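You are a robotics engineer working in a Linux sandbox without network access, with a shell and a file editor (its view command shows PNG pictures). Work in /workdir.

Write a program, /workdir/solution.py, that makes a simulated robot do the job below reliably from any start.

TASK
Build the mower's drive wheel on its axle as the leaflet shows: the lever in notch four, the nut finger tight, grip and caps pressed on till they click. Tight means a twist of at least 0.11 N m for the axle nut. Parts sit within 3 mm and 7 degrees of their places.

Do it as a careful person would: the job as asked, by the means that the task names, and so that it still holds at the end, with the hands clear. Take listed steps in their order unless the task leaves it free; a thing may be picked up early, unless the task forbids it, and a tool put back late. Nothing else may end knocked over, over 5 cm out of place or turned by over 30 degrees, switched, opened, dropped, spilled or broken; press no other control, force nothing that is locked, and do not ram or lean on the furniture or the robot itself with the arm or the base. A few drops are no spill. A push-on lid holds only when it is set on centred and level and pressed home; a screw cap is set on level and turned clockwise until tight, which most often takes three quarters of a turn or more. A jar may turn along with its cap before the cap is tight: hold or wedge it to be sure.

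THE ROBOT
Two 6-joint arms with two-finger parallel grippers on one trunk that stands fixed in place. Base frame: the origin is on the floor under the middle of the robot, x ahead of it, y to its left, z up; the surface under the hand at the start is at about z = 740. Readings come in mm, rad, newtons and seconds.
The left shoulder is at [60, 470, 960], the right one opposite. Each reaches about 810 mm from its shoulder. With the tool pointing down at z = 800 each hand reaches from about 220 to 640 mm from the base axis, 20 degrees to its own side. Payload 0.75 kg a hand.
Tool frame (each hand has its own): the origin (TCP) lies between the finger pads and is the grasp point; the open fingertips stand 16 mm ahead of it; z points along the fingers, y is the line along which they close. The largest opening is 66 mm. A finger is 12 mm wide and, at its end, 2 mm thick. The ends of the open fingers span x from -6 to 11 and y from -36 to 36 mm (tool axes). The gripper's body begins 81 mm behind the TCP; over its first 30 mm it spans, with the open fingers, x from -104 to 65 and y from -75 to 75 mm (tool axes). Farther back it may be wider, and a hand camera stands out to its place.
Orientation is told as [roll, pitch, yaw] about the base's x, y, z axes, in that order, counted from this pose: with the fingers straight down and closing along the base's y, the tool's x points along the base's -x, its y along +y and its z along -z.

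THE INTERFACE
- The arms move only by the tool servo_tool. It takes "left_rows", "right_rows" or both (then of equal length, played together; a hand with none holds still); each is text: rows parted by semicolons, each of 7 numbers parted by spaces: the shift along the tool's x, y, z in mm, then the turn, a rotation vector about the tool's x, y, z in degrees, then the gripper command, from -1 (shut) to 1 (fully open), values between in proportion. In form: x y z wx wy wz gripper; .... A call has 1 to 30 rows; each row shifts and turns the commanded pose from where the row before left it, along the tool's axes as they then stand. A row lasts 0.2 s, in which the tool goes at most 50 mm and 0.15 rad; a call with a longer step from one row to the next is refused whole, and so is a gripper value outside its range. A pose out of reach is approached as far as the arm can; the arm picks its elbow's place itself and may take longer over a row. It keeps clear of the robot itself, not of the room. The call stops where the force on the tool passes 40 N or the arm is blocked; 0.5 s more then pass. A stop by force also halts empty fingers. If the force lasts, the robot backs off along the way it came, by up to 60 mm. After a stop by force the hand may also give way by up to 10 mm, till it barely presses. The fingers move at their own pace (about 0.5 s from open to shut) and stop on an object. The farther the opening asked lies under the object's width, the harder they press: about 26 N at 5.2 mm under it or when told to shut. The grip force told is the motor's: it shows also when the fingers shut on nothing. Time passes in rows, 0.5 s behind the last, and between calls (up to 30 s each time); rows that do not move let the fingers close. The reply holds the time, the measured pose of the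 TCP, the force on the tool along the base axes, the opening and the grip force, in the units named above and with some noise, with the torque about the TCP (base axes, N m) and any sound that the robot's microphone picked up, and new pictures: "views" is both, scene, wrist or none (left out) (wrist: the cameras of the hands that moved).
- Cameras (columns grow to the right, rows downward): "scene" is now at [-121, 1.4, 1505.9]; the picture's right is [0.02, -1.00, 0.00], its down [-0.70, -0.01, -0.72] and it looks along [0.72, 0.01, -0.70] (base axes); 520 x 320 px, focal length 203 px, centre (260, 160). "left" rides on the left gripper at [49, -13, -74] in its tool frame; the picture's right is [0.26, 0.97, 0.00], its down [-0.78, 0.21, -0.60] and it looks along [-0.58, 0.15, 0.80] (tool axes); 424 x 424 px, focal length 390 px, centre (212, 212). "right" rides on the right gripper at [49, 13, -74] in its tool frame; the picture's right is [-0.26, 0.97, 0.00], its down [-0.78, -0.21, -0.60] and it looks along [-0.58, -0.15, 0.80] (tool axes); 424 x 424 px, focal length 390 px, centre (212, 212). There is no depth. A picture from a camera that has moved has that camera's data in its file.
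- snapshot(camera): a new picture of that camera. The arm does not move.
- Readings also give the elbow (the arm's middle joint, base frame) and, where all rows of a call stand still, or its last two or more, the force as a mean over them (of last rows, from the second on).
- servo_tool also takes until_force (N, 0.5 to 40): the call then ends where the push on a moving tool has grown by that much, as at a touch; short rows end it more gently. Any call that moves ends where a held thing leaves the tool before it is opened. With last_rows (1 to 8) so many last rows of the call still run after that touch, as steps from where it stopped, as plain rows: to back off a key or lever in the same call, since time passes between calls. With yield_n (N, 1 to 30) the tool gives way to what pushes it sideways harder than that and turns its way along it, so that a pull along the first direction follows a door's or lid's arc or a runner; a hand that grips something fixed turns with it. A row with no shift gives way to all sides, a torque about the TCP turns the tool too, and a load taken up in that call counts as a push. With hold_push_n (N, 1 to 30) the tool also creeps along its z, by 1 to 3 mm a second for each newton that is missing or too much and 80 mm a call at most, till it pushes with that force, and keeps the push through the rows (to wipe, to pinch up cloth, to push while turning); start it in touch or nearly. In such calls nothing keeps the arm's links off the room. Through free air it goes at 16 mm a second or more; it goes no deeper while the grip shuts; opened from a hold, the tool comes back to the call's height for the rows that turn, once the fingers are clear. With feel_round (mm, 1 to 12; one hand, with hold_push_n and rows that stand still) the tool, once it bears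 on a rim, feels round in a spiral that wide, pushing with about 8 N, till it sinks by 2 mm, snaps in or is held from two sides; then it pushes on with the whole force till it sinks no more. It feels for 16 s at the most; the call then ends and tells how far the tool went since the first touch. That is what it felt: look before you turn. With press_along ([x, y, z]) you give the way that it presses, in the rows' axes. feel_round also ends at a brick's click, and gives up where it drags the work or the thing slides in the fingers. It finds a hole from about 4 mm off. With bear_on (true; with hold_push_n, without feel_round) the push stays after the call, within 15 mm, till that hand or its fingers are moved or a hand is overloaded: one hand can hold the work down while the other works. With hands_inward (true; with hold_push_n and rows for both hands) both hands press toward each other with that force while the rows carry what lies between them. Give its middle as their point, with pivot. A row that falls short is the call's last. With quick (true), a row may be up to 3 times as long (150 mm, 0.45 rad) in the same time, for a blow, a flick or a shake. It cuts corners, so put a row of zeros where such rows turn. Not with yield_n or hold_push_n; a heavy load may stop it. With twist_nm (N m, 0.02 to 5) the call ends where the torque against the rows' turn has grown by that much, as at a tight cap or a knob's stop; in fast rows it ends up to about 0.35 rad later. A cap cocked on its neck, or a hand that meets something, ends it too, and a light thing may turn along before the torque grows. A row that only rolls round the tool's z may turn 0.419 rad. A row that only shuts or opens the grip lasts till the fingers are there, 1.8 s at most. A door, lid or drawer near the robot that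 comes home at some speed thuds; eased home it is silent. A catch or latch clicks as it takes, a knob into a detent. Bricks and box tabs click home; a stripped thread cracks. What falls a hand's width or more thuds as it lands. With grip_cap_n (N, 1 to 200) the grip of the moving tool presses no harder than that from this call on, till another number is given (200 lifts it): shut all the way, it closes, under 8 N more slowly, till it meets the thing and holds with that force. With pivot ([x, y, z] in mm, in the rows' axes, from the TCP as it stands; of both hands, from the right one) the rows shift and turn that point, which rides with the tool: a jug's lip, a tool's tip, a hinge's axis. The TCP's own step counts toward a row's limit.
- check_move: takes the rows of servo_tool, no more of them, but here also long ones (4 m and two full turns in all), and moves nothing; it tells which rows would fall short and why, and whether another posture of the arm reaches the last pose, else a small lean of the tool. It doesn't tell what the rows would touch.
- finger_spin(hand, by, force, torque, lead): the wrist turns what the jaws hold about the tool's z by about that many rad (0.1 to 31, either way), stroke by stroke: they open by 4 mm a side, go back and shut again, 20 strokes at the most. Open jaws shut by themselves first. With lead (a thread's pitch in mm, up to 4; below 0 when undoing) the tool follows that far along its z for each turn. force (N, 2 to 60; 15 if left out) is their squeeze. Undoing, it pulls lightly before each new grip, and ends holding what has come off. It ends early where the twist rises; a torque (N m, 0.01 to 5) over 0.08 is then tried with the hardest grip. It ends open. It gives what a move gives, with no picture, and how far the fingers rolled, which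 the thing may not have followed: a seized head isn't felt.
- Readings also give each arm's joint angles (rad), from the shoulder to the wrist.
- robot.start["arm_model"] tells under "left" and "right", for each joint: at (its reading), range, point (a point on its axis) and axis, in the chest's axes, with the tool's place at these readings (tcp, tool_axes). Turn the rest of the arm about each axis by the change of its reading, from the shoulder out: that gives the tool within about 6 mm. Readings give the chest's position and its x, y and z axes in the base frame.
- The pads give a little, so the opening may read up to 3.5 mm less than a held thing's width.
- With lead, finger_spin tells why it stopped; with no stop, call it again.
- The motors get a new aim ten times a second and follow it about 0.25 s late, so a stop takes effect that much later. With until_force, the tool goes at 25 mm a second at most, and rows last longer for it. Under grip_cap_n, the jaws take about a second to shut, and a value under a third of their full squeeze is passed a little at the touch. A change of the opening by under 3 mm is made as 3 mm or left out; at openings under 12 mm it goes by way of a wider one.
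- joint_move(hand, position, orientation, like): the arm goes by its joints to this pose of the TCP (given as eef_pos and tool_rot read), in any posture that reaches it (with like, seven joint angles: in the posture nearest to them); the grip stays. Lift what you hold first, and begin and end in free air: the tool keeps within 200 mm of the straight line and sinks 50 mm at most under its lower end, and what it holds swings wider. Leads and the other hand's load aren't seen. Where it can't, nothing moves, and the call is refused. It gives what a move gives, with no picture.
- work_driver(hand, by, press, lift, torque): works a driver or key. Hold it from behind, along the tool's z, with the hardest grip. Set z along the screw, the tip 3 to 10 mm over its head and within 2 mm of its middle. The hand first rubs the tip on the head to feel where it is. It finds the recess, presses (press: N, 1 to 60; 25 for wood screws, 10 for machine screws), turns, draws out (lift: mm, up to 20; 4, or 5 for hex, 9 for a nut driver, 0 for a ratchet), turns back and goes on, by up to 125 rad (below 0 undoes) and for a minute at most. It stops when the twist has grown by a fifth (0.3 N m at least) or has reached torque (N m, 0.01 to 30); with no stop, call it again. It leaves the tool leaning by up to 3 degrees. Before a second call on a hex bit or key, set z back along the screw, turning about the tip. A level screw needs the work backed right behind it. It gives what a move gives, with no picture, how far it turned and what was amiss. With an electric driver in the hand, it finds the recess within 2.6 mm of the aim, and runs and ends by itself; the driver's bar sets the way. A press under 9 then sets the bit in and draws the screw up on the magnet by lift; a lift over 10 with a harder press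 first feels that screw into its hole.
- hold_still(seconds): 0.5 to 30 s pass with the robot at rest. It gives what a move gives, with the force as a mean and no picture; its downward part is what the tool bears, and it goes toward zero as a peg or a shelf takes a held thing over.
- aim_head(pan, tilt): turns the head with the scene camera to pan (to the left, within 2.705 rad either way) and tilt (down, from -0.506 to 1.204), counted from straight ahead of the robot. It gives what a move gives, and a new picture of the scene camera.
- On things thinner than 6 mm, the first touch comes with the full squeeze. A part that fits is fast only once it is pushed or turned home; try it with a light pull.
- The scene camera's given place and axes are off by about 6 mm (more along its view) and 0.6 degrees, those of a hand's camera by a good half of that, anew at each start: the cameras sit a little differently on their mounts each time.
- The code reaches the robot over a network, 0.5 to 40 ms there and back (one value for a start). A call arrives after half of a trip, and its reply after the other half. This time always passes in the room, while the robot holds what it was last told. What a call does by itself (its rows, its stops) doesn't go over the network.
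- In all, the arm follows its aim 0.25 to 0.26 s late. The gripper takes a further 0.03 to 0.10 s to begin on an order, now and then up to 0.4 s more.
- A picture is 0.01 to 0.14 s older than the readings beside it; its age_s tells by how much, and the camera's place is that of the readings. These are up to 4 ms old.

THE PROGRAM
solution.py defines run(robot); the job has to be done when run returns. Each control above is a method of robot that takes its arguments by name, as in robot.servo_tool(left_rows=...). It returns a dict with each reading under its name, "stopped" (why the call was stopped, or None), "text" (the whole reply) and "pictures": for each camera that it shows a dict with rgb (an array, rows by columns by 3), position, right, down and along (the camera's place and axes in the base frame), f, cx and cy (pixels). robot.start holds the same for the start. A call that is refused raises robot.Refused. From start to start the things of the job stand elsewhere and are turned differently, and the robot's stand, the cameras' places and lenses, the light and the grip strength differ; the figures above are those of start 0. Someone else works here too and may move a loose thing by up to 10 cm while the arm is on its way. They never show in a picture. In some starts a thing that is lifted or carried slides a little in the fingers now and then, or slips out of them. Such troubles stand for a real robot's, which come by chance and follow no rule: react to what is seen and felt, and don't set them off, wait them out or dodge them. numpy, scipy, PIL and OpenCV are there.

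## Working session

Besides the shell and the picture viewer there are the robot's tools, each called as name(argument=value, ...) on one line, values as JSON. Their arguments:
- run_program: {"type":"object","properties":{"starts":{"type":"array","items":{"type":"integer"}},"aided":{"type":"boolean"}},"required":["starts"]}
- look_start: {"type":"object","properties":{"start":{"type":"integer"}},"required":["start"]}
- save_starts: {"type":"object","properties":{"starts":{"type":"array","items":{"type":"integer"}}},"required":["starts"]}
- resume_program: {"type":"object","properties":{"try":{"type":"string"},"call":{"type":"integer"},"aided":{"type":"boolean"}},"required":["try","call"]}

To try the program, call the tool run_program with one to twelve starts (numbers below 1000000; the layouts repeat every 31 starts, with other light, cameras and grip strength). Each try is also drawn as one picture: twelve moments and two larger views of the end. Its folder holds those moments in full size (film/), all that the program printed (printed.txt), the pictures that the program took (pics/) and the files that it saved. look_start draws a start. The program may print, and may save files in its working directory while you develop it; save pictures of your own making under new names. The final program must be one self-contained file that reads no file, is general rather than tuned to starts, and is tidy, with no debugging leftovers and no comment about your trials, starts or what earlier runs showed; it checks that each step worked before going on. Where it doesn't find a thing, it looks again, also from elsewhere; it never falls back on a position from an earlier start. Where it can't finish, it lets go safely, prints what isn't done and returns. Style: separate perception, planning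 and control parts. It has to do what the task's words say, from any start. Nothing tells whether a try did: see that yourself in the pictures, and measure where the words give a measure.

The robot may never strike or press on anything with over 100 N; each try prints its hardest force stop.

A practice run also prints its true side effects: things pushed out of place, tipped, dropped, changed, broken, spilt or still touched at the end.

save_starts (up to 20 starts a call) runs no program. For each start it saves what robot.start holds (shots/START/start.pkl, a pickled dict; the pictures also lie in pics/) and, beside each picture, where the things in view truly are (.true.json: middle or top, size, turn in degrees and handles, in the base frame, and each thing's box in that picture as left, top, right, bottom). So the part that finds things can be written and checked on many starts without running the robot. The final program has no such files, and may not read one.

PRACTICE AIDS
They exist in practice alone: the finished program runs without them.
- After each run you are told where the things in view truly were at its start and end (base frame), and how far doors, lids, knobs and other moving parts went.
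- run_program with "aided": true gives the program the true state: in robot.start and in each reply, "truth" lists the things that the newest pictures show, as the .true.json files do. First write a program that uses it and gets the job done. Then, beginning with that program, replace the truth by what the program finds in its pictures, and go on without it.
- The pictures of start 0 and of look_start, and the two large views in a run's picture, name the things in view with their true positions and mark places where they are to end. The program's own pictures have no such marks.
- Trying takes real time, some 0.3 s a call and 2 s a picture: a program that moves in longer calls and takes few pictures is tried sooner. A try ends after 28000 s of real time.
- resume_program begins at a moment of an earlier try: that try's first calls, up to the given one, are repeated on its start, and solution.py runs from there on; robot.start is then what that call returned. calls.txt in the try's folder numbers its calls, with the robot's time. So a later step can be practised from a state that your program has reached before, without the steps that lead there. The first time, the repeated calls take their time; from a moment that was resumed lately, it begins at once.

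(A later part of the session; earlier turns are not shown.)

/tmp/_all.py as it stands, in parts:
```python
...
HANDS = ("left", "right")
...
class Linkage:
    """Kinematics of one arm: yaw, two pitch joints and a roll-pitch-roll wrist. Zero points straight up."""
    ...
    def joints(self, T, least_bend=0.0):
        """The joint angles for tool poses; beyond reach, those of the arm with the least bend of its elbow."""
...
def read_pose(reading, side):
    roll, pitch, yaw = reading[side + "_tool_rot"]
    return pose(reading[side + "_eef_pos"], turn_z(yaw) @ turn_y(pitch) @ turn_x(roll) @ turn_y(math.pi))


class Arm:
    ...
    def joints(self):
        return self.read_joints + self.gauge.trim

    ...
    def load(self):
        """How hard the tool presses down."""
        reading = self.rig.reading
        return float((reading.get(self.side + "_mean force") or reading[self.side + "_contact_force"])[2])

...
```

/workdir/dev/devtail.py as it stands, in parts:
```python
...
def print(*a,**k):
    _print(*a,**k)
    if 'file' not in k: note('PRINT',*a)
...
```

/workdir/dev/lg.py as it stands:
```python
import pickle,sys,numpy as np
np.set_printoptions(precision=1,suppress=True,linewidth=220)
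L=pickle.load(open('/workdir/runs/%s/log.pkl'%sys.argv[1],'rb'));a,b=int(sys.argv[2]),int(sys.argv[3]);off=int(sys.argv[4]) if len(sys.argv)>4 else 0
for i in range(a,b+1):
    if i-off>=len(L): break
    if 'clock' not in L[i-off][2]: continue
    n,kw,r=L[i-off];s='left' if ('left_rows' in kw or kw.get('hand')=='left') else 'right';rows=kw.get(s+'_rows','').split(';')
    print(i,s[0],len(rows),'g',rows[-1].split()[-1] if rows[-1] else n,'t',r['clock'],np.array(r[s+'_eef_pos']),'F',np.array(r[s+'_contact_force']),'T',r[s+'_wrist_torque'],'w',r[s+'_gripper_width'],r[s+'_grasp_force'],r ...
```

```bash
cd /workdir && cat src/45_grasp.py
```

```text
def lookouts(gauge, obstacles):
    """Postures from which to search the table, with their cameras' poses."""
    bearing, out, turn, lean = grid(np.radians(np.arange(-80, 81, 10)), np.arange(200, 561, 60),
                                    np.radians([-60, -30, 0, 30, 60]), np.radians([-30, -15, 0]))
    places = gauge.linkage.shoulder * (1, 1, 0) + np.c_[out * np.cos(bearing), out * np.sin(bearing), 0 * out + TABLE + 215]
    poses = pose(places, tool_axes(bearing + turn, lean))
    q = gauge.linkage.joints(poses)
    good = in_reach(q) & (abs(places[:, 1]) < 620)
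    good[good] = clearance(poses[good], *hand_points(OPENING), obstacles) > 20
    return q[good], poses[good] @ gauge.mount


class SearchPlan:
    """Chooses one view after another, each the one that shows most of what is still unseen.

    When all has been seen, a new round begins from other postures.
    """

    def __init__(self, gauges, cells, worth, obstacles):
        self.cells, self.worth, self.round = cells, worth, 0
        self.unseen = np.ones(len(cells), bool)
        self.options = [(side, q, camera) for side, gauge in zip(HANDS, gauges)
                        for q, camera in zip(*lookouts(gauge, obstacles))]
        self.sides = np.array([side for side, _, _ in self.options])
        self.postures = np.array([q for _, q, _ in self.options])
        sights = {side: gauge.open_hand() for side, gauge in zip(HANDS, gauges)}
        self.shows = np.array([in_good_sight(camera, sights[side], cells) for side, _, camera in self.options])

    def left(self):  #D
        return self.round, int(self.unseen.sum())  #D

    def gain(self, view):
        return (in_good_sight(view.camera, view, self.cells) & self.unseen) @ self.worth

    def tick_off(self, view):
        self.unseen &= ~in_good_sight(view.camera, view, self.cells)

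    def next_view(self, side, joints):
        gains = self.shows @ (self.worth * self.unseen)
        if gains.max() < 2.5 * self.worth.min():
            self.round += 1
            self.unseen[:] = True
            gains = self.shows @ self.worth
        if self.round > 1:
            return None
        way = np.where(self.sides == side, abs((self.postures - joints) * JOINT_ARMS).max(1), 1500 if side else 0)
        best = int(np.argmax(gains / (1 + way / 1200 + 0.1 * strain(self.postures))))
        self.shows[(self.sides == self.sides[best]) & (abs(self.postures - self.postures[best]).max(1) < 0.3)] = False
        return self.options[best][:2]


# ====================================================================== planning: grasps and moves

GRASP_TURNS = np.radians(np.arange(0, 360, 15))
GRASP_LEANS = np.radians(np.r_[-180:30:7.5, 30:60:2.5, 60:180:7.5])   # finer where the arm reaches farthest
FINGER_GAP = 6.0
SET_DOWN_COST = 4.0


def fingertip(lean):
    """The point of the fingers' ends that is laid on a part's axis, and how far above their lowest corner it is."""
    sine = np.sin(lean)
    aside, back = 3.0 * np.clip(sine / 0.45, -1, 1), 4.0 * np.clip((abs(sine) - 0.7) / 0.3, 0, 1)
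    return np.stack([3.15 + aside, 0 * sine, 16.3 - back], -1), (5.05 - abs(aside)) * abs(sine)


def grasp(kind, turn, lean):
    """The tool's pose in the frame of the part that it holds."""
    tip, above = fingertip(lean)
    height = kind.height / 2 + (kind.low + above - kind.height / 2) * np.clip(2 * np.cos(lean), -1, 1)
    return pose(np.stack([kind.at + 0 * height, 0 * height, height], -1), tool_axes(turn, lean)) @ pose(-tip)


def pose_costs(linkage, tools, opening, obstacles, lift, lenient=False):
    """What it costs to stand at each tool pose and to rise from it by `lift`; infinite where that can't be done.

    Plans keep some reserve, which is given up (`lenient`) as a last resort, or once the part is in the fingers.
    """
    costs = np.full(tools.shape[:-2], np.inf)
    low, high = linkage.joints(tools), linkage.joints(shifted(tools, lift * UP))
    reserve = 0.0 if lenient else 1.0
    good = in_reach(low, reserve) & in_reach(high, reserve) & (abs(low - high).max(-1) < 1.1 - 0.2 * reserve)
    good &= (abs(tools[..., 2, 1]) < 0.25 - 0.13 * reserve) & (tools[..., 2, 2] < -0.36 - 0.14 * reserve)
    if good.any():
        points, room = hand_points(opening)
        tight = clearance(tools[good], points, room, obstacles)
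        wide = clearance(tools[good], points[room > 3], room[room > 3], obstacles)
        cramped = sum(cost * (clearance(tools[good], *finger_points(opening, spare), obstacles) < 0)
                      for spare, cost in ((2, 4), (4, 1.5), (7, 0.4)))
        lean, slant = np.arccos(-tools[good][:, 2, 2]), np.arccos(-tools[good][:, 2, :3] @ unit((-46, 0, 88)))
        costs[good] = np.where(tight > 2.5 * reserve - 2.5, np.maximum(strain(low[good]), strain(high[good])) * 0.5 + 2 * lean ** 2
                               + 0.4 * slant ** 2 + np.maximum(0, 1 - wide / 10) + cramped + np.maximum(0, -tight), np.inf)
    return costs


@dataclass(eq=False)
class Station:
    """A pose of a part. For each arm and grasp: the cost of holding it there, and that of taking it up from there."""
    hold: Kind
    pose: np.ndarray
    holding: np.ndarray
    taking: np.ndarray
    rest: Rest = None


def held_out(linkage, tools):
    """How far from the shoulder the weight of the hand and its load hangs."""
    return np.linalg.norm((tools[..., :3, 3] - 80 * tools[..., :3, 2] - linkage.shoulder)[..., :2], axis=-1)


def station(linkages, hold, T, obstacles, lift, rest=None, floor=0.0):
    """The wheel is so heavy that a stretched arm can only lower it, and one stretched farther can't even hold it."""
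    turn, lean = np.meshgrid(GRASP_TURNS, GRASP_LEANS, indexing="ij")
    tools = shifted(T @ grasp(hold, turn, lean), max(0, TABLE + floor + 0.3 - T[2, 3] - hold.low) * UP)
    costs = np.min([[pose_costs(linkage, tools, hold.width + 2 * FINGER_GAP, obstacles, lift, lenient) + 9 * lenient
                     for linkage in linkages] for lenient in ([False] if rest else [False, True])], axis=0)
    out = np.array([held_out(linkage, tools) for linkage in linkages]) * (hold is WHEEL)
    costs += 2 * np.sin(lean) ** 2 * (hold is WHEEL)
    taking = costs + np.interp(out, (555, 585, 600, 650), (0, 1, 5, 60))
    if hold.sides and abs(T[2, 2]) > 0.5:
        taking[:, abs(wrap(GRASP_TURNS, TURN / hold.sides)) > 0.01] = np.inf
    return Station(hold, T, costs + np.interp(out, (570, 610, 640, 680), (0, 1, 8, 50)), taking, rest)


def link(source, target):
    """The cost of the best single carry between two stations, with its arm and grasp."""
    total = source.taking + (target.holding if source.hold.keyed else target.holding.min(1, keepdims=True))
    best = np.unravel_index(np.argmin(total), total.shape)
    return total[best], best


@dataclass
class Move:
    """One carry of a part: to its seat, or, with a `rest`, to a place on the table from which it is taken anew."""
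    cost: float
    side: str
    hold: Kind
    frame: np.ndarray         # the part as it is to be built in, in the frame in which it was seen
    grasp: np.ndarray
    target: np.ndarray
    rest: Rest = None


def free_places(bench, rest, obstacles, count):
    """Poses for a part on free table, spread over the stretch where the arms work. A wide one may overhang a little."""
    middle = rest.middle[:2]
    outline = footprint(rest.bulk, 14, 12.0)
    borne = np.linalg.norm(outline[:, :2] - middle, axis=1) < 75
    known = cKDTree(bench.cells[bench.is_table, :2])
    cells = bench.cells[bench.is_table & (abs(bench.cells[:, 1]) < 480) & (bench.cells[:, 0] < 660)]
    turns = np.arange(8) * TURN / 8 if rest.period == TURN else np.zeros(1)
    poses = (pose(cells[:, None], turn_z(turns)) @ pose((*-middle, 0))).reshape(-1, 4, 4)
    placed, middles = carry(poses, outline), np.repeat(cells, len(turns), axis=0)
    room = np.min([bulk.gaps(placed).min(-1) for bulk in obstacles], axis=0)
    on_table = (known.query(placed[:, borne, :2])[0] < bench.CELL).all(-1)
    for_fingers = max(10, 64 - rest.bulk[0].radius)
    worth, chosen = np.where(on_table & (room > 0), np.minimum(room, for_fingers), -np.inf), []
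    for side in np.resize((0, 0, -1, 0, 0, 1) if count > 12 else (0, -1, 1), count):
        best = np.argmax(worth - 0.2 * np.linalg.norm(middles - (380, 260 * side, TABLE), axis=1))
        away = np.linalg.norm(middles - middles[best], axis=1)
        chosen += list(poses[(away < 1) & np.isfinite(worth)])
        worth[away < 55] = -np.inf
    return chosen


def sources_of(linkages, part, hold, obstacles):
    """The stations at which a part can be taken as it lies; a grasp that has failed on it costs more."""
    frames = [np.eye(4)] + [pose(hold.height * UP, turn_x(math.pi))] * (hold.reversible and part.rest.lying)
    frames += list(pose(R=turn_z(np.radians([5, 10])))) * (not hold.period and not part.rest.lying)
    sources = [station(linkages, hold, part.pose @ frame, obstacles, 40, floor=part.rest.floor) for frame in frames]
    for source in sources:
        axes = source.pose[:3, :3] @ tool_axes(*np.meshgrid(GRASP_TURNS, GRASP_LEANS, indexing="ij"))
        for side, failed in part.failed_grasps:
            source.taking[HANDS.index(side)] += 3 * ((axes * failed).sum((-1, -2)) > 2.75)
    return sources


def gap_to(part, bulks):
    outline = carry(part.mark.pose, footprint(part.rest.bulk, 0, 8.0))
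    return min(bulk.gaps(outline).min() for bulk in bulks)


def next_move(linkages, bench, part, step, keep_off=()):
    """The first carry of the cheapest way to bring a part to its seat; None if there is none.

    With `keep_off`, the way leads by a place on the table that is clear of those bulks.
    The wheel needs so much room that its way may lead by a place from which other parts have to be cleared.
    """
    kind = part.kind
    movable = [other for other in bench.parts if kind is WHEEL and other is not part and not other.rest.stays]
    others = bench.obstacles(part, *movable) + (part.bulk if part.rest.stays else []) + list(keep_off)

    def stop_at(hold, rest, T):
        own = [bulk.placed(T) for bulk in rest.bulk]
        stop = station(linkages, hold, T @ rest.frame, others + own, 40, rest)
        stop.holding += 1.5 * sum(gap_to(other, own) < 20 for other in movable)
        stop.holding += 3 * kind.flat + 3 * (rest.lying and kind.height < kind.radius)
        return stop

    seat = shifted(bench.fixture.pose @ bench.seat(step), step.short * UP)
    goal = station(linkages, kind, seat, others + [bulk.placed(seat) for bulk in kind.bulk], step.depth - step.short + 16)
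    holds = [kind] + [LEVER_BY_POST] * (kind is LEVER)
    sources = [source for hold in holds for source in sources_of(linkages, part, hold, bench.obstacles())]
    ways = [(*link(source, goal), source, goal) for source in sources if source.hold is kind and not keep_off]
    if all(way[0] > SET_DOWN_COST + 2 for way in ways):
        stops = [{hold: stop_at(hold, rest, T) for hold in holds}
                 for rest in [upright(kind)] + [on_side(kind)] * part.rest.lying
                 for T in free_places(bench, rest, others, 9 if rest.period == TURN else 24)]
        onward = [link(stop[kind], goal)[0] for stop in stops]
        ready = [(stops[i], onward[i]) for i in np.argsort(onward)[:10]]
        for stop, cost in zip(stops, onward):
            cost = min(cost, *(link(stop[hold], then[hold])[0] + SET_DOWN_COST + last
                               for then, last in ready for hold in holds))
            for source in sources:
                first, how = link(source, stop[source.hold])
                ways.append((first + SET_DOWN_COST + cost, how, source, stop[source.hold]))
    ways = [way for way in ways if np.isfinite(way[0])]
    if not ways:
        return None
    cost, (arm, turn, lean), source, target = min(ways, key=lambda way: way[0])
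    return Move(cost, HANDS[arm], source.hold, inverse(part.pose) @ source.pose,
                grasp(source.hold, GRASP_TURNS[turn], GRASP_LEANS[lean]), target.pose, target.rest)


def best_push(linkages, bench, part, starts, ends, wishes):
    """The arm's side, and the tool's poses for the best of some pushes with shut fingers; None if none can be made."""
    turn, lean, push = grid(GRASP_TURNS, np.radians(np.arange(-45, 46, 7.5)), range(len(starts)))
    first, last = (pose(places[push], tool_axes(turn, lean)) @ pose(-fingertip(lean)[0]) for places in (starts, ends))
    for lenient in (False, True):
        costs = np.array([pose_costs(linkage, first, 0, bench.obstacles(), 40, lenient) + wishes[push]
                          + pose_costs(linkage, last, 0, bench.obstacles(part), 40, lenient) for linkage in linkages])
        arm, best = np.unravel_index(np.argmin(costs), costs.shape)
        if np.isfinite(costs[arm, best]):
            return HANDS[arm], first[best], last[best]
    return None


def toppling_push(linkages, bench, lever):
    """The push that takes the lever off its edge."""
    along, start = grid((25, 45, 65, 85, 105), (16, 22))
    starts, ends = (carry(lever.pose, np.c_[along, 0 * along, across]) * (1, 1, 0) + (TABLE + 13) * UP
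                    for across in (start, -16 + 0 * start))
    return best_push(linkages, bench, lever, starts, ends, abs(along - 65) / 40)


def freeing_push(linkages, bench, part):
    """The push that takes a part toward more room and better reach, and keeps it on the table."""
    middle, outline = part.middle * (1, 1, 0), carry(part.mark.pose, footprint(part.rest.bulk, 0, 4.0))
    ways = np.pad(arc(1, 0, 345, 24), ((0, 0), (0, 1)))
    behind = middle + ways * ((outline - middle) @ ways.T).min(0)[:, None] + (TABLE + part.rest.floor + 4) * UP
    places = outline + ways[:, None, None] * np.array([0, 10, 25, 40])[:, None, None] + (part.rest.floor + 3) * UP
    room = np.min([bulk.gaps(places).min(-1) for bulk in bench.obstacles(part)], axis=0)
    off_table = cKDTree(bench.cells[bench.is_table, :2]).query((middle + 80 * ways)[:, :2])[0] > bench.CELL
    out = np.min([np.linalg.norm((middle + 25 * ways - linkage.shoulder)[:, :2], axis=1) for linkage in linkages], axis=0)
    wishes = 0.1 * np.maximum(out, 550) - 0.3 * np.minimum(room[:, 2], 25) + 8 * off_table
    wishes[room.min(1) < np.minimum(room[:, 0], 3) - 1.5] = np.inf
    return best_push(linkages, bench, part, np.vstack([behind - 8 * ways, behind - 13 * ways]),
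                     np.tile(behind + 25 * ways, (2, 1)), np.tile(wishes, 2))


def way_out(kind, T, obstacles):
    """The shortest level shift that takes a part from under whatever overhangs it."""
    outline = carry(T, footprint(kind.bulk, -2, 8.0))
    shifts = [np.zeros(3)] + [np.r_[way, 0] for length in (10, 20, 30, 45) for way in arc(length, 0, 330, 12)]
    return next((shift for shift in shifts if all(bulk.gaps(outline + shift).min() > 0 for bulk in obstacles)), shifts[0])


def in_the_way(linkages, bench, part, coming):
    """Whether some bulks that are to come would cover a part, or make it hard to take."""
    gap = gap_to(part, coming)
    if not 8 < gap < 90:
        return gap <= 8
    now, then = (station(linkages, part.kind, part.pose, bench.obstacles() + more, 40).taking.min()
                 for more in ([], coming))
    return then > now + 2


def best_turn(linkage, joints, kind, target, held, obstacles, lift):
    """The target pose of a held part, turned about its own axis to suit the arm; None if no turn does.

    A long roll of the wrist from the present `joints` tips the part on its way, which a heavy one doesn't bear.
    """
    turns = np.zeros(1) if kind.keyed else np.radians(np.arange(0, 360, 5))
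    targets = target @ pose(R=turn_z(turns))
    own = [bulk.placed(target) for bulk in kind.bulk] if target[2, 2] > 0.9 else []
    tools = shifted(targets @ inverse(held), 2 * UP)
    costs = pose_costs(linkage, tools, kind.width + FINGER_GAP, obstacles + own, lift, lenient=True)
    costs += (0.15 if kind is WHEEL else 0.03) * (linkage.joints(tools, LEAST_BEND)[:, 5] - joints[5]) ** 2
    return targets[np.argmin(costs)] if np.isfinite(costs.min()) else None


def spare_place(linkage, joints, bench, rest, held):
    """A free place on the table where an arm can put what it holds; None if there is none."""
    obstacles = bench.obstacles()
    places = (best_turn(linkage, joints, rest.kind, T @ rest.frame, held, obstacles, 25)
              for T in free_places(bench, rest, obstacles, 24))
    return next((place for place in places if place is not None), None)


def second_grasp(linkages, bench, step, tried):
    """The arm's side and the tool's pose to take a part anew on its shaft, across the directions that were tried."""
    T = levelled(bench.fixture.pose @ bench.built[step])
    costs = station(linkages, step.kind, T, bench.obstacles(), 30).taking
    for closing in tried:
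        costs = costs + 2.5 * ((T[:3, :3] @ turn_z(GRASP_TURNS))[..., 1] @ closing)[:, None] ** 2
    arm, turn, lean = np.unravel_index(np.argmin(costs), costs.shape)
    if np.isinf(costs[arm, turn, lean]):
        return None
    return HANDS[arm], T @ grasp(step.kind, GRASP_TURNS[turn], GRASP_LEANS[lean])


def tamping_pose(linkages, bench, step, busy):
    """The arm's side, the tool's axes and the point of its fingertips with which to press a part home.

    Upright fingers keep a part level. One that is cocked is righted by a finger on its high side.
    """
    T = bench.fixture.pose @ bench.built[step]
    top = carry(bench.fixture.pose @ bench.seat(step), (step.kind.height + 3) * UP)
    turn, lean = grid(GRASP_TURNS, np.radians(np.r_[-50:-10:5, -10:10:2.5, 10:51:5]))
    tips = np.c_[3.15 + 4.2 * np.clip(np.sin(lean) / 0.15, -1, 1), 0 * lean, 16.3 + 0 * lean]
    tools = pose(top, tool_axes(turn, lean)) @ pose(-tips)
    wish = (8 if step.tamp and step.tight else 3) * abs(lean) + 0.5 * (abs(lean) > 0.01)
    if step.tamp:
        across = np.cross(unit(T[:3, 2] * (1, 1, 0)), UP)
        wish += np.interp(tilt_of(T), (0.03, 0.1), (0, 6)) * (tools[:, :3, 1] @ across) ** 2
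    for lenient in (False, True):
        costs = np.array([pose_costs(linkage, tools, step.kind.width + 8 if step.tamp else 0, bench.obstacles(step),
                                     step.depth + 10, lenient) + wish + 0.8 * (side != busy)
                          for side, linkage in zip(HANDS, linkages)])
        arm, best = np.unravel_index(np.argmin(costs), costs.shape)
        if np.isfinite(costs[arm, best]):
            return HANDS[arm], tools[best, :3, :3], tips[best]
    return None


@dataclass
class Sweep:
    """How an arm turns the nut: with the tool leaning so much, and heading anywhere from `first` down to `last`."""
    side: str
    lean: float
    first: float
    last: float
    OPENING = NUT.width + 11


def best_sweep(linkages, bench, step, tried):
    """The most upright and widest sweep that an arm can make round the nut, other than those that were tried."""
    seat, options = carry(bench.fixture.pose, step.seat[:3, 3]), []
    for side, linkage in zip(HANDS, linkages):
        turns = linkage.bearing(seat) + np.radians(np.arange(180, -181, -5))
        for lean in np.radians(np.arange(-45, 46, 5)):
            tools = pose(seat, turn_z(turns)) @ grasp(NUT, 0.0, lean)
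            costs = np.minimum(*(pose_costs(linkage, tools, Sweep.OPENING, bench.obstacles(), 25, lenient) + 4 * lenient
                                 for lenient in (False, True)))
            costs += 6 * abs(lean) + sum(3 for sweep in tried if sweep.side == side and abs(sweep.lean - lean) < 0.1)
            for count in (14, 26, 38):
                worst = sliding_window_view(costs, count).max(-1)
                start = np.argmin(worst)
                options.append((worst[start] + 54 / count, Sweep(side, lean, turns[start], turns[start + count - 1])))
    cost, sweep = min(options, key=lambda option: option[0])
    return sweep if np.isfinite(cost) else None


def held_points(kind, held):
    """Points on a held part in the tool's frame."""
    under = footprint(kind.bulk, 0, 10.0)
    return carry(held, np.vstack([under, under[::3] + min(kind.height, kind.bulk[0].top) * UP]))
```

```bash
cd /workdir && cat > dev/oor.py <<'E'
import pickle,glob,sys,re
for d in sorted(glob.glob('/workdir/runs/'+sys.argv[1])):
    try: L=pickle.load(open(d+'/log.pkl','rb'))
    except Exception as e: print(d,e);continue
    for i,(n,kw,r) in enumerate(L):
        t=r.get('text','')
        for l in t.split('\n'):
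            if 'reach' in l or 'short' in l:
                print(d.split('/')[-1],i,n,l[:230], r.get('stopped'))
E
python3 dev/oor.py '0[34][019]_*' | head -c 9000
python3 - <<'E'
import pickle
L=pickle.load(open('/workdir/runs/041_start157/log.pkl','rb'))
print(L[559][2]['text'])
print(L[0][2]['arm_model']['left']['range'])
E
```

```text
/workdir/runs/030_start13 [Errno 2] No such file or directory: '/workdir/runs/030_start13/log.pkl'
/workdir/runs/031_start50 [Errno 2] No such file or directory: '/workdir/runs/031_start50/log.pkl'
041_start157 559 servo_tool left hand out of reach, approached as far as the arm can: row 6 (row 6: joint 5 at its end (1 is at the shoulder); short by 16.0 mm and 0.052 rad) None
041_start157 561 servo_tool left hand out of reach, approached as far as the arm can: row 1 (row 1: joint 5 at its end (1 is at the shoulder); short by 24.0 mm and 0.14 rad) None
041_start157 609 servo_tool left hand out of reach, approached as far as the arm can: row 3 (row 3: joint 2 at its end (1 is at the shoulder); short by 6.0 mm and 0.0 rad) None
041_start157 612 servo_tool left hand out of reach, approached as far as the arm can: row 4 (row 4: joint 2 at its end (1 is at the shoulder); short by 3.0 mm and 0.0 rad) None
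041_start175 129 servo_tool right hand out of reach, approached as far as the arm can: row 7 (row 7: joint 2 at its end (1 is at the shoulder); short by 4.0 mm and 0.0 rad) None
041_start175 138 servo_tool right hand out of reach, approached as far as the arm can: row 1 (row 1: joint 5 at its end (1 is at the shoulder); short by 24.0 mm and 0.0 rad) None
clock: 1029.7
left_eef_pos: [445.8, 224.4, 964.5]
left_tool_rot: [-0.056, 0.75, 0.073]
left_contact_force: [0.5, -0.2, -5.4]
left_wrist_torque: [-0.05, -0.16, 0.02]
left_gripper_width: 37.4
left_grasp_force: 33.1
left_joint angles: [0.407, 0.866, 0.0, 0.7, 0.464, 2.192, 0.654]
left_elbow: [305.1, 364.0, 1109.2]
left hand out of reach, approached as far as the arm can: row 6 (row 6: joint 5 at its end (1 is at the shoulder); short by 16.0 mm and 0.052 rad)
right_eef_pos: [248.0, -476.9, 968.2]
right_tool_rot: [-0.035, 0.03, -0.059]
right_contact_force: [0.5, -0.1, 0.2]
right_wrist_torque: [0.02, -0.02, 0.01]
right_gripper_width: 65.9
right_grasp_force: 0.0
right_joint angles: [0.0, -0.508, 0.0, 2.36, -0.035, 1.321, 0.068]
right_elbow: [-34.0, -470.0, 1251.1]
left joints allow a turn about the tool's z of: [3.665, -2.269]
chest position: [0.1, -0.1, 959.8]
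chest axes: [[1.0, 0.0, -0.0001], [0.0, 1.0, 0.0], [0.0001, 0.0, 1.0]]
head pan, tilt: [0.0, 0.848]
stops so far: 1, the hardest at 45 N
[[-3.05433, 3.05433], [-1.81514, 1.22173], [0.0, 0.0], [0.03491, 3.10669], [-3.05433, 3.05433], [-1.8326, 2.19911], [-3.05433, 3.05433]]
```

```bash
cd /workdir && python3 dev/lg.py 041_start175 120 140 | cut -c1-220; sed -n 1,400p runs/041_start175/notes.txt | awk '$1>=105 && $1<=260' | grep -v "line up\|press " | cut -c1-200 | head -80
```

```text
120 r 1 g -1.0000 t 269.6 [ 461.1 -209.8  832.1] F [2.1 1.9 0.2] T [0.02, 0.08, -0.02] w 17.1 33.2 [0.721, 1.223, 0.0, 0.469, -0.426, 2.152, -0.761]
121 r 16 g -1.0000 t 273.6 [ 460.5 -212.   831.3] F [-1.3 -0.7 -0.1] T [0.04, 0.01, 0.05] w 17.1 33.0 [0.719, 1.227, 0.0, 0.471, -0.431, 2.159, -0.766]
122 r 3 g -1.0000 t 274.8 [ 444.9 -217.9  803.8] F [ 3.4  1.8 -3.4] T [-0.06, 0.1, -0.01] w 17.1 33.4 [0.714, 1.084, 0.0, 0.815, -0.333, 1.913, -0.637]
123 r 12 g -1.0000 t 277.7 [ 451.9 -212.   832.6] F [-0.4 -0.3 -2.2] T [0.09, -0.09, -0.01] w 17.1 32.5 [0.714, 1.019, 0.0, 0.82, -0.333, 1.908, -0.63]
124 r 6 g -1.0000 t 279.4 [ 451.4 -212.6  829.4] F [-0.6 -1.1 -0.2] T [0.0, 0.05, -0.01] w 17.1 32.7 [0.714, 1.023, 0.0, 0.826, -0.333, 1.902, -0.628]
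126 r 30 g -1.0000 t 286.0 [ 460.4 -207.9  825.9] F [-2.2 -3.1  0.6] T [0.14, -0.07, 0.02] w 17.1 32.7 [0.721, 1.22, 0.0, 0.489, -0.408, 2.126, -0.735]
127 r 12 g -1.0000 t 289.0 [ 458.6 -211.8  824.5] F [2.4 1.7 4.3] T [0.19, -0.19, -0.01] w 17.1 32.7 [0.723, 1.229, 0.0, 0.49, -0.429, 2.142, -0.747]
129 r 21 g -1.0000 t 290.9 [ 458.3 -212.4  822.4] F [-7.5 -3.4 20.5] T [0.93, -1.1, 0.14] w 16.8 33.2 [0.724, 1.206, 0.0, 0.539, -0.424, 2.107, -0.698]
130 r 25 g -1.0000 t 296.5 [ 457.9 -209.5  823.4] F [-10.1  -7.8  16. ] T [0.73, -0.94, 0.16] w 17.1 33.2 [0.728, 1.203, 0.0, 0.541, -0.419, 2.101, -0.702]
132 r 21 g -1.0000 t 301.2 [ 455.4 -212.8  838.1] F [ 2.5  2.2 -2. ] T [0.01, 0.03, -0.03] w 17.1 32.9 [0.726, 1.187, 0.0, 0.534, -0.431, 2.149, -0.754]
134 r 22 g -1.0000 t 306.2 [ 456.3 -210.4  854.2] F [-2.3 -2.2 -0.6] T [-0.01, 0.04, -0.01] w 17.1 33.1 [0.726, 1.173, 0.0, 0.501, -0.435, 2.18, -0.77]
136 r 3 g -1.0000 t 307.4 [ 450.7 -211.1  871.7] F [ 6.4  5.7 -2.4] T [0.1, -0.07, 0.03] w 17.1 33.1 [0.731, 1.114, 0.0, 0.565, -0.435, 2.185, -0.773]
137 r 3 g -1.0000 t 308.5 [ 445.  -213.2  888.9] F [ 6.6  7.  -1.7] T [0.08, -0.08, 0.04] w 17.1 33.0 [0.737, 1.058, 0.0, 0.623, -0.435, 2.19, -0.777]
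138 r 2 g -1.0000 t 309.2 [ 442.6 -213.7  900.2] F [ 7.1  6.  -1.1] T [0.09, -0.09, -0.01] w 17.1 33.2 [0.738, 1.025, 0.0, 0.646, -0.435, 2.192, -0.784]
139 r 1 g -1.0000 t 310.0 [ 442.5 -213.8  900.3] F [ 7.4  4.9 -2.1] T [0.09, -0.07, 0.05] w 17.1 33.0 [0.738, 1.025, 0.0, 0.646, -0.435, 2.192, -0.784]
140 r 3 g -1.0000 t 312.2 [ 439.6 -214.8  898.6] F [ 5.5  4.7 -2. ] T [-0.01, -0.02, 0.02] w 17.1 33.4 [0.74, 1.016, 0.0, 0.674, -0.428, 2.185, -0.778]
 105   slid 82.5 [ 3.4 -0.1 64.8  0.5 -0.7 -0.4] [ 1.5 -2.9 10.9] 17.1 230.6
 106       true 36.0 tilt 26 yaw 73.0
 107   held 0.54 238 17.1 [ -3.6   0.4 -11.5  -0.1 -21.7  -0.3]
 108   held 0.58 245 17.1 [-1.1  0.3 -2.4  0.1 -3.4 -0.4]
 110   dipped 80 86.5 [ 1.8  1.  68.8 -0.1 -0.3 -0.1] [-6.7 -5.9  8.6] 17.1 241.5
 111       true 38.0 tilt 25 yaw 73.0
 112   slid 82.3 [ 1.5 -1.1 64.6 -0.3 -0.3 -0.3] [ 1.  -0.3 17.7] 17.1 244.1
 113       true 20.0 tilt 33 yaw 72.0
 114   held 0.61 306 17.1 [  1.2   0.1 -14.1   0.  -30.4   0.1]
 115 STOP  it sank and bears again, or is held from two sides
 116     aim  [-0.   0.  -0.1]
 117   held 0.6 326 17.1 [ 0.4 -0.  -0.5  0.   0.4  0.1]
 117   felt 87.4 [ 10.8 -10.6  69.7  28.8  -7.2   2.1] [ 2.3  1.3 -0.6] 17.1 261.9
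 118       true 14.0 tilt 31 yaw 76.0
 120   held 0.58 336 17.1 [-0.  -0.  -0.1  0.1 -1.1 -0. ]
 124   dipped 80 81.2 [-46.9 -31.7  63.5   6.9  -4.2  -1.5] [-0.6 -1.1 -0.2] 17.1 279.4
 125       true 62.0 tilt 8 yaw 73.0
 127   slid 74.2 [-40.4 -32.3  56.5  -0.   -0.1   0.2] [2.4 1.7 4.3] 17.1 289.0
 128       true 74.0 tilt 3 yaw 74.0
 130   wiggled 73.3 [-40.8 -29.9  55.7   0.5  -2.   -0.5] [-10.1  -7.8  16. ] 17.1 296.5
 131       true 71.0 tilt 1 yaw 74.0
 132   down 87.7 [-43.7 -33.4  70.   -0.2   0.4   0.5] [ 2.5  2.2 -2. ] 17.1 301.2
 133       true 88.0 tilt 3 yaw 75.0
 134   down 104.0 [-42.7 -30.9  86.3   0.4   0.    0.5] [-2.3 -2.2 -0.6] 17.1 306.2
 135       true 103.0 tilt 3 yaw 74.0
 135 PRINT the height lever sticks 86 mm above its seat
 139   held 0.59 343 17.1 [ 0.1  0.1 -0.3  0.2 -0.9 -0.2]
 139 PRINT there is nowhere to put the height lever
 143   held 0.58 344 17.1 [ 0.2  0.  -0.3  0.  -0.6 -0.1]
 143 PRINT there is nowhere to put the height lever
 147   held 0.59 352 17.1 [ 0.2  0.  -0.3  0.1 -0.5 -0.1]
 147 PRINT there is nowhere to put the height lever
 150     aim  [1.7 1.5 2.5]
 163     aim  [1.  1.5 3.9]
 164   hunt 1 of 1 left (0, 1054)
 165     aim  [-0.5 -0.5  0.6]
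 166   closer height lever [1. 0.] [375.8 -56.8] 0.73 0.57
 166   hunt 1 of 1 left (0, 1054)
 167     aim  [0.2 1.  0.1]
 169     aim  [-0.   0.4 -0. ]
 170   closer height lever [1. 0.] [375.8 -56.8] 0.73 0.61
 170   hunt 1 of 1 left (0, 1054)
 170   rivals [(np.float64(0.63), 0.73, 1, 0.0, 376.0, -57.0), (np.float64(0.6), 0.62, 1, 0.0, 376.0, -57.0), (np.float64(0.6), 0.61, 1, 0.0, 376.0, -57.0), (np.float64(0.58), 0.57, 1, 0.0, 376.0, -57
 170   found height lever 0.73 [1. 0.] [373.3  14.6 747.6] 92
 170 height lever right cost 0.3 lean 7.0 via None
 171     aim  [-1.1  1.  -3.9]
 173     aim  [-0.1 -0.   0. ]
 174   confirm 0.87 0.87 [ 0.4  0.6 -0.2]
 180     lower [ 0.2  0.1 -1. ] 0.9
 181     lower [-0.9 -0.5 -1.1] -1.2
 182     lower [-1.2 -0.8 -0.8] -2.5
 183   shut height lever 17.1 off [ 0.4  0.  -0.1 -0.2  0.1 -0.1]
 185 STOP  the held thing left the tool
 186     aim  [ 0.1 -0.   0.7]
 186 PRINT the height lever is not in the fingers, which stand at 0 mm
 190     aim  [0.4 0.5 1.3]
 191   hunt 1 of 1 left (0, 1080)
 192     aim  [-0.5 -0.9  0.5]
 193   closer height lever [1. 0.] [370.4 -63.8] 0.68 0.87
 193   hunt 1 of 1 left (0, 1080)
 194     aim  [ 0.3  0.1 -1. ]
 195   closer height lever [1. 0.] [370.8 -62.9] 0.87 0.66
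 195   hunt 1 of 1 left (0, 1080)
 195   rivals [(np.float64(0.8), 0.87, 1, 0.0, 371.0, -63.0), (np.float64(0.79), 0.85, 1, 0.0, 371.0, -63.0), (np.float64(0.73), 0.68, 1, 0.0, 370.0, -64.0), (np.float64(0.73), 0.66, 1, 0.0, 369.0, -6
 195   found height lever 0.87 [1. 0.] [368.7   8.6 747.6] 92
 195 height lever right cost 0.3 lean 7.0 via None
 196     aim  [-0.3  0.1  0.6]
 197   confirm 0.84 0.84 [ 0.2 -0.3  0. ]
 204     lower [-1.  -1.  -2.7] 1.1
 205     lower [-0.5  0.2 -0.7] -2.9
 206   shut height lever 17.1 off [-0.1  0.1  0.2  0.2 -0.  -0.2]
 208 STOP  the held thing left the tool
 209     aim  [0.7 0.8 1.9]
 209 PRINT the height lever is not in the fingers, which stand at 0 mm
 214     aim  [0.5 0.4 1.6]
 215   hunt 1 of 1 left (0, 1084)
 216     aim  [-0.5 -0.4  0.3]
 217   closer height lever [1. 0.] [366.8 -66.2] 0.69 0.86
 217   hunt 1 of 1 left (0, 1084)
 218     aim  [ 0.1 -0.5 -1.6]
```

```bash
cd /workdir && cat > dev/jj.py <<'E'
import pickle,sys,numpy as np
sys.path.insert(0,'/workdir')
src=''.join(open('/workdir/src/'+f).read() for f in sorted(__import__('os').listdir('/workdir/src')) if f.endswith('.py'))
exec(src)
np.set_printoptions(precision=4,suppress=True,linewidth=200)
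L=pickle.load(open('/workdir/runs/041_start157/log.pkl','rb'))
st=L[0][2]
for side in HANDS:
    lk=Linkage(st['arm_model'][side],np.array(st['chest position']))
    D=[];Q=[]
    for n,kw,r in L[1:]:
        if side+'_eef_pos' not in r: continue
        q=lk.joints(read_pose(r,side));j=np.array(r[side+'_joint angles'])[[0,1,3,4,5,6]]
        D.append(abs(q)-abs(j));Q.append(q)
    D=np.array(D);Q=np.array(Q);print(side,D.mean(0),D.std(0),Q.max(0),Q.min(0))
    print(D[Q[:,1].argmax()],D[Q[:,4].argmax()])
E
python3 dev/jj.py
```

```text
left [-0.0002  0.0003  0.0001 -0.0006 -0.0006 -0.    ] [0.0009 0.0009 0.0012 0.0008 0.0012 0.0014] [0.0278 1.2427 2.3885 0.3241 2.1925 2.5465] [-1.2609 -0.5171  0.4121 -0.6475  0.7908 -2.4964]
[-0.0001 -0.0003  0.0001 -0.0007  0.      0.0003] [ 0.0006  0.0015 -0.0012 -0.0014  0.0005 -0.001 ]
right [ 0.0001  0.0003 -0.0001 -0.0001 -0.0001  0.0005] [0.0008 0.0009 0.0014 0.001  0.0014 0.0013] [1.3147 1.0859 2.3676 0.5935 1.9129 2.4616] [-0.2616 -0.5153  0.58   -0.7782  0.5367 -2.4816]
[-0.0004  0.0019 -0.0033 -0.0003  0.0013  0.0009] [-0.0002 -0.0001  0.0012  0.0009 -0.0021  0.0003]
```

```bash
cd /workdir && awk '$1>=66 && $1<=106' runs/041_start175/notes.txt | cut -c1-200 | head -60; awk '$1>=218 && $1<=300' runs/041_start175/notes.txt | grep -v "aim " | cut -c1-200 | head -60
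```

```text
  66     line up [ 0.8 -0.3] 0.0 -1.2889779466887603
  67     lower [ 0.5  0.4 -0.7] 1.1
  68   shut height lever 17.1 off [-0.   0.  -0.8 -0.3  0.3  0.1]
  70   held 0.45 210 17.1 [-0.4 -0.2  1.   0.2 -1.4 -0.6]
  71     aim  [0.4 0.1 1.1]
  73   held 0.4 218 17.1 [ 0.4 -0.1 -0.3  3.5  1.2 -1. ]
  73   fixture 0.71 306 [-0.5 -0.1 -0.3 -0.1 -0.2  0. ]
  75     line up [-0.6  1. ] 0.15237649041441692 0.0
  76     line up [-0.5  1. ] 0.12446342681239653 -0.21338859665979726
  77     line up [ 0.  -0.7] 0.06859694878270695 0.19650446223727158
  78     line up [-0.5  0.7] -0.3589181501469625 -0.499280292044773
  79     line up [-0.5  0.8] -0.15952999061817463 -0.7042352328503512
  80     line up [-0.5  0.8] -0.1596167977522529 -1.0260271320573793
  82   dipped 95 93.7 [-0.1 -0.3 76.1  0.2  0.2 -0.3] [-1.  -1.4  5. ] 17.1 197.4
  83       true 93.0 tilt 4 yaw 73.0
  84   slid 93.6 [ 1.3  0.4 76.   0.3 -0.3  0.1] [ 0.  -0.5  4.5] 17.1 199.0
  85       true 92.0 tilt 4 yaw 74.0
  86   held 0.47 214 17.1 [ 0.8  0.4 -1.4 -0.   2.   0.9]
  87     line up [-1.  -0.2] -0.07828573294973618 0.0
  88     line up [1.4 0.8] 0.06165887157641503 -2.073961555423125
  89     line up [ 0.4 -0.9] -0.11681549140386416 -1.2955631420952614
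  90     line up [-0.3  0.4] 0.2879107339454601 -1.1612030551028738
  91   dipped 95 94.9 [ 0.5 -0.5 77.2  0.2  0.  -0.2] [-2.2 -1.   3.2] 17.1 207.9
  92       true 87.0 tilt 5 yaw 74.0
  93   slid 93.8 [ 1.9  0.3 76.1  0.3 -0.4 -0.5] [ 3.6 -0.7  7.1] 17.1 209.6
  94       true 80.0 tilt 7 yaw 74.0
  95   held 0.45 210 17.1 [-0.  -0.2 -0.6 -0.1 -1.8  0.4]
  96 STOP  it sank and bears again, or is held from two sides
  97     aim  [ 0.1 -0.1 -0.1]
  98   held 0.5 180 17.1 [ 3.4 -0.9  3.1 -0.  -4.8  0.3]
  98   felt 84.4 [ 4.5 -7.1 66.8  6.4 -1.5 -0.8] [ 0.8  0.6 -1.5] 17.1 221.2
  99       true 50.0 tilt 19 yaw 73.0
 100     line up [-1.7  3.9] 0.3604355771780998 0.0
 101     line up [-1.3  2.6] 0.17082320623832548 0.2872643596515445
 103   dipped 80 86.4 [ 3.1 -0.5 68.7  0.9  0.   0. ] [-1.  -5.4  8.4] 17.1 228.1
 104       true 64.0 tilt 14 yaw 74.0
 105   slid 82.5 [ 3.4 -0.1 64.8  0.5 -0.7 -0.4] [ 1.5 -2.9 10.9] 17.1 230.6
 106       true 36.0 tilt 26 yaw 73.0
 219   closer height lever [1. 0.] [367.6 -65.2] 0.86 0.66
 219   hunt 1 of 1 left (0, 1084)
 219   rivals [(np.float64(0.79), 0.86, 1, 0.0, 368.0, -65.0), (np.float64(0.79), 0.85, 1, 0.0, 368.0, -65.0), (np.float64(0.74), 0.69, 1, 0.0, 367.0, -66.0), (np.float64(0.73), 0.68, 1, 0.0, 367.0, -
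 219   found height lever 0.86 [1. 0.] [363.8   6.2 747.6] 93
 219 height lever right cost 0.3 lean 7.0 via None
 221   confirm 0.85 0.85 [-0.   0.3  0.2]
 224     line up [2.2 2.3] 0.0 0.0
 225     line up [-0.6 -2. ] 0.0 1.5121071922487772
 226     line up [-0.6 -0.1] 0.0 1.4305319432784245
 227     lower [-0.4 -0.3 -0.7] 1.4
 228   shut height lever 17.1 off [ 0.2  0.1 -0.8 -0.3  0.6 -0.2]
 230   held 0.7 235 17.1 [ 0.3 -0.3  0.4  0.9 -0.6  0.6]
 233   held 0.75 229 17.1 [-0.7 -0.4 -0.5  0.8 -3.3  0.1]
 233   fixture 0.84 171 [-0.2  0.  -0.  -0.1 -0.   0.2]
 235     line up [1.2 0.7] -0.04614374672937327 0.0
 236     line up [1.2 0.5] -0.02242131731571817 -1.111476035122223
 237     line up [ 0.4 -0.2] -0.07041838412531165 -1.6306013772026517
 238   dipped 95 90.2 [-0.8 -0.9 72.2 -0.5  0.4  0. ] [-2.7 -2.1  0.9] 17.1 507.6
 239       true 90.0 tilt 2 yaw -106.0
 240     line up [ 1.  -0.1] 0.055391021697756226 0.0
 241     line up [-1.2 -0.3] -0.006997712505100395 -0.3051541601189456
 243   dipped 80 78.4 [-0.3  0.5 60.4 -0.1 -0.1 -0.1] [2.3 1.5 3.4] 17.1 512.3
 244       true 76.0 tilt 2 yaw -106.0
 245   slid 78.3 [-0.1  0.7 60.4  0.  -0.1 -0.2] [-2.3 -3.2  1.6] 17.1 513.9
 246       true 75.0 tilt 2 yaw -106.0
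 247   held 0.81 227 17.1 [ 0.3 -0.  -0.4  0.6 -1.   0. ]
 248     line up [ 1.1 -0.6] -0.06430326561677724 0.0
 249     line up [ 0.  -1.2] 0.024508406496582147 -0.671096431774231
 251   dipped 80 79.8 [-1.3 -0.4 61.9 -0.6  0.4 -0.4] [2.8 0.9 4.8] 17.1 521.5
 252       true 80.0 tilt 2 yaw -106.0
 253   slid 78.0 [-0.9  0.8 60.  -0.   0.1 -0.1] [ 3.3  3.4 -1.1] 17.1 523.2
 254       true 70.0 tilt 4 yaw -106.0
 256   wiggled 24.3 [-0.1  0.6  6.3 -0.1 -0.1  0.1] [-4.7 -4.5  0.7] 17.1 532.5
 257       true 19.0 tilt 3 yaw -106.0
 258   down 17.4 [ 0.5  0.2 -0.6 -0.  -0.3 -0.2] [ 2.2  2.4 10. ] 17.1 534.3
 259       true 18.0 tilt 1 yaw -106.0
 264   fixture 0.65 709 [-0.4  0.2  0.1 -0.1 -0.1 -0. ]
 264   built height lever 0.68 0.68 350 [-0.2 -0.4  0.8 -0.3  1.   0. ]
 264    TRUTH [482.0, -227.0, 771.0] yaw -106.0 tilt 0 z 18.0
 264 CHECKPOINT bronze bushing
 264 bronze bushing right cost 0.2 lean 7.0 via None
 266   confirm 0.66 0.66 [-0.2  0.4  0.7]
 268     line up [4.7 3.9] 0.0 0.0
 269     line up [ 0.  -0.6] 0.0 -0.6708165892558782
 270     lower [1.3 1.6 0.3] 0.6
 271   shut bronze bushing 18.6 off [ 1.9 -0.   0.5  0.1 -0.3  0.1]
 273   held 0.66 306 18.6 [-0.2 -0.1 -0.4  0.1 -1.1  0. ]
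 275 STOP  the held thing left the tool
 276 PRINT the bronze bushing is not in the fingers, which stand at 0 mm
 281   hunt 1 of 1 left (0, 1054)
 283   closer bronze bushing [1. 0.] [ 404.2 -183.7] 0.65 0.66
 283   hunt 1 of 1 left (0, 1054)
 285   closer bronze bushing [1. 0.] [ 403.9 -184. ] 0.66 0.67
 285   hunt 1 of 1 left (0, 1054)
 285   rivals [(np.float64(0.67), 0.68, 1, 0.0, 404.0, -184.0), (np.float64(0.67), 0.67, 1, 0.0, 404.0, -184.0), (np.float64(0.66), 0.66, 1, 0.0, 404.0, -184.0), (np.float64(0.66), 0.65, 1, 0.0, 404.0
 285   found bronze bushing 0.68 [1. 0.] [ 404.4 -184.1  756. ] 0
 285 bronze bushing right cost 0.2 lean 7.0 via None
 287   confirm 0.68 0.68 [-0.1 -0.3  0.6]
 289     line up [3.7 3.4] 0.0 0.0
 290     line up [-0.5 -0.4] 0.0 -0.6770511342085683
```

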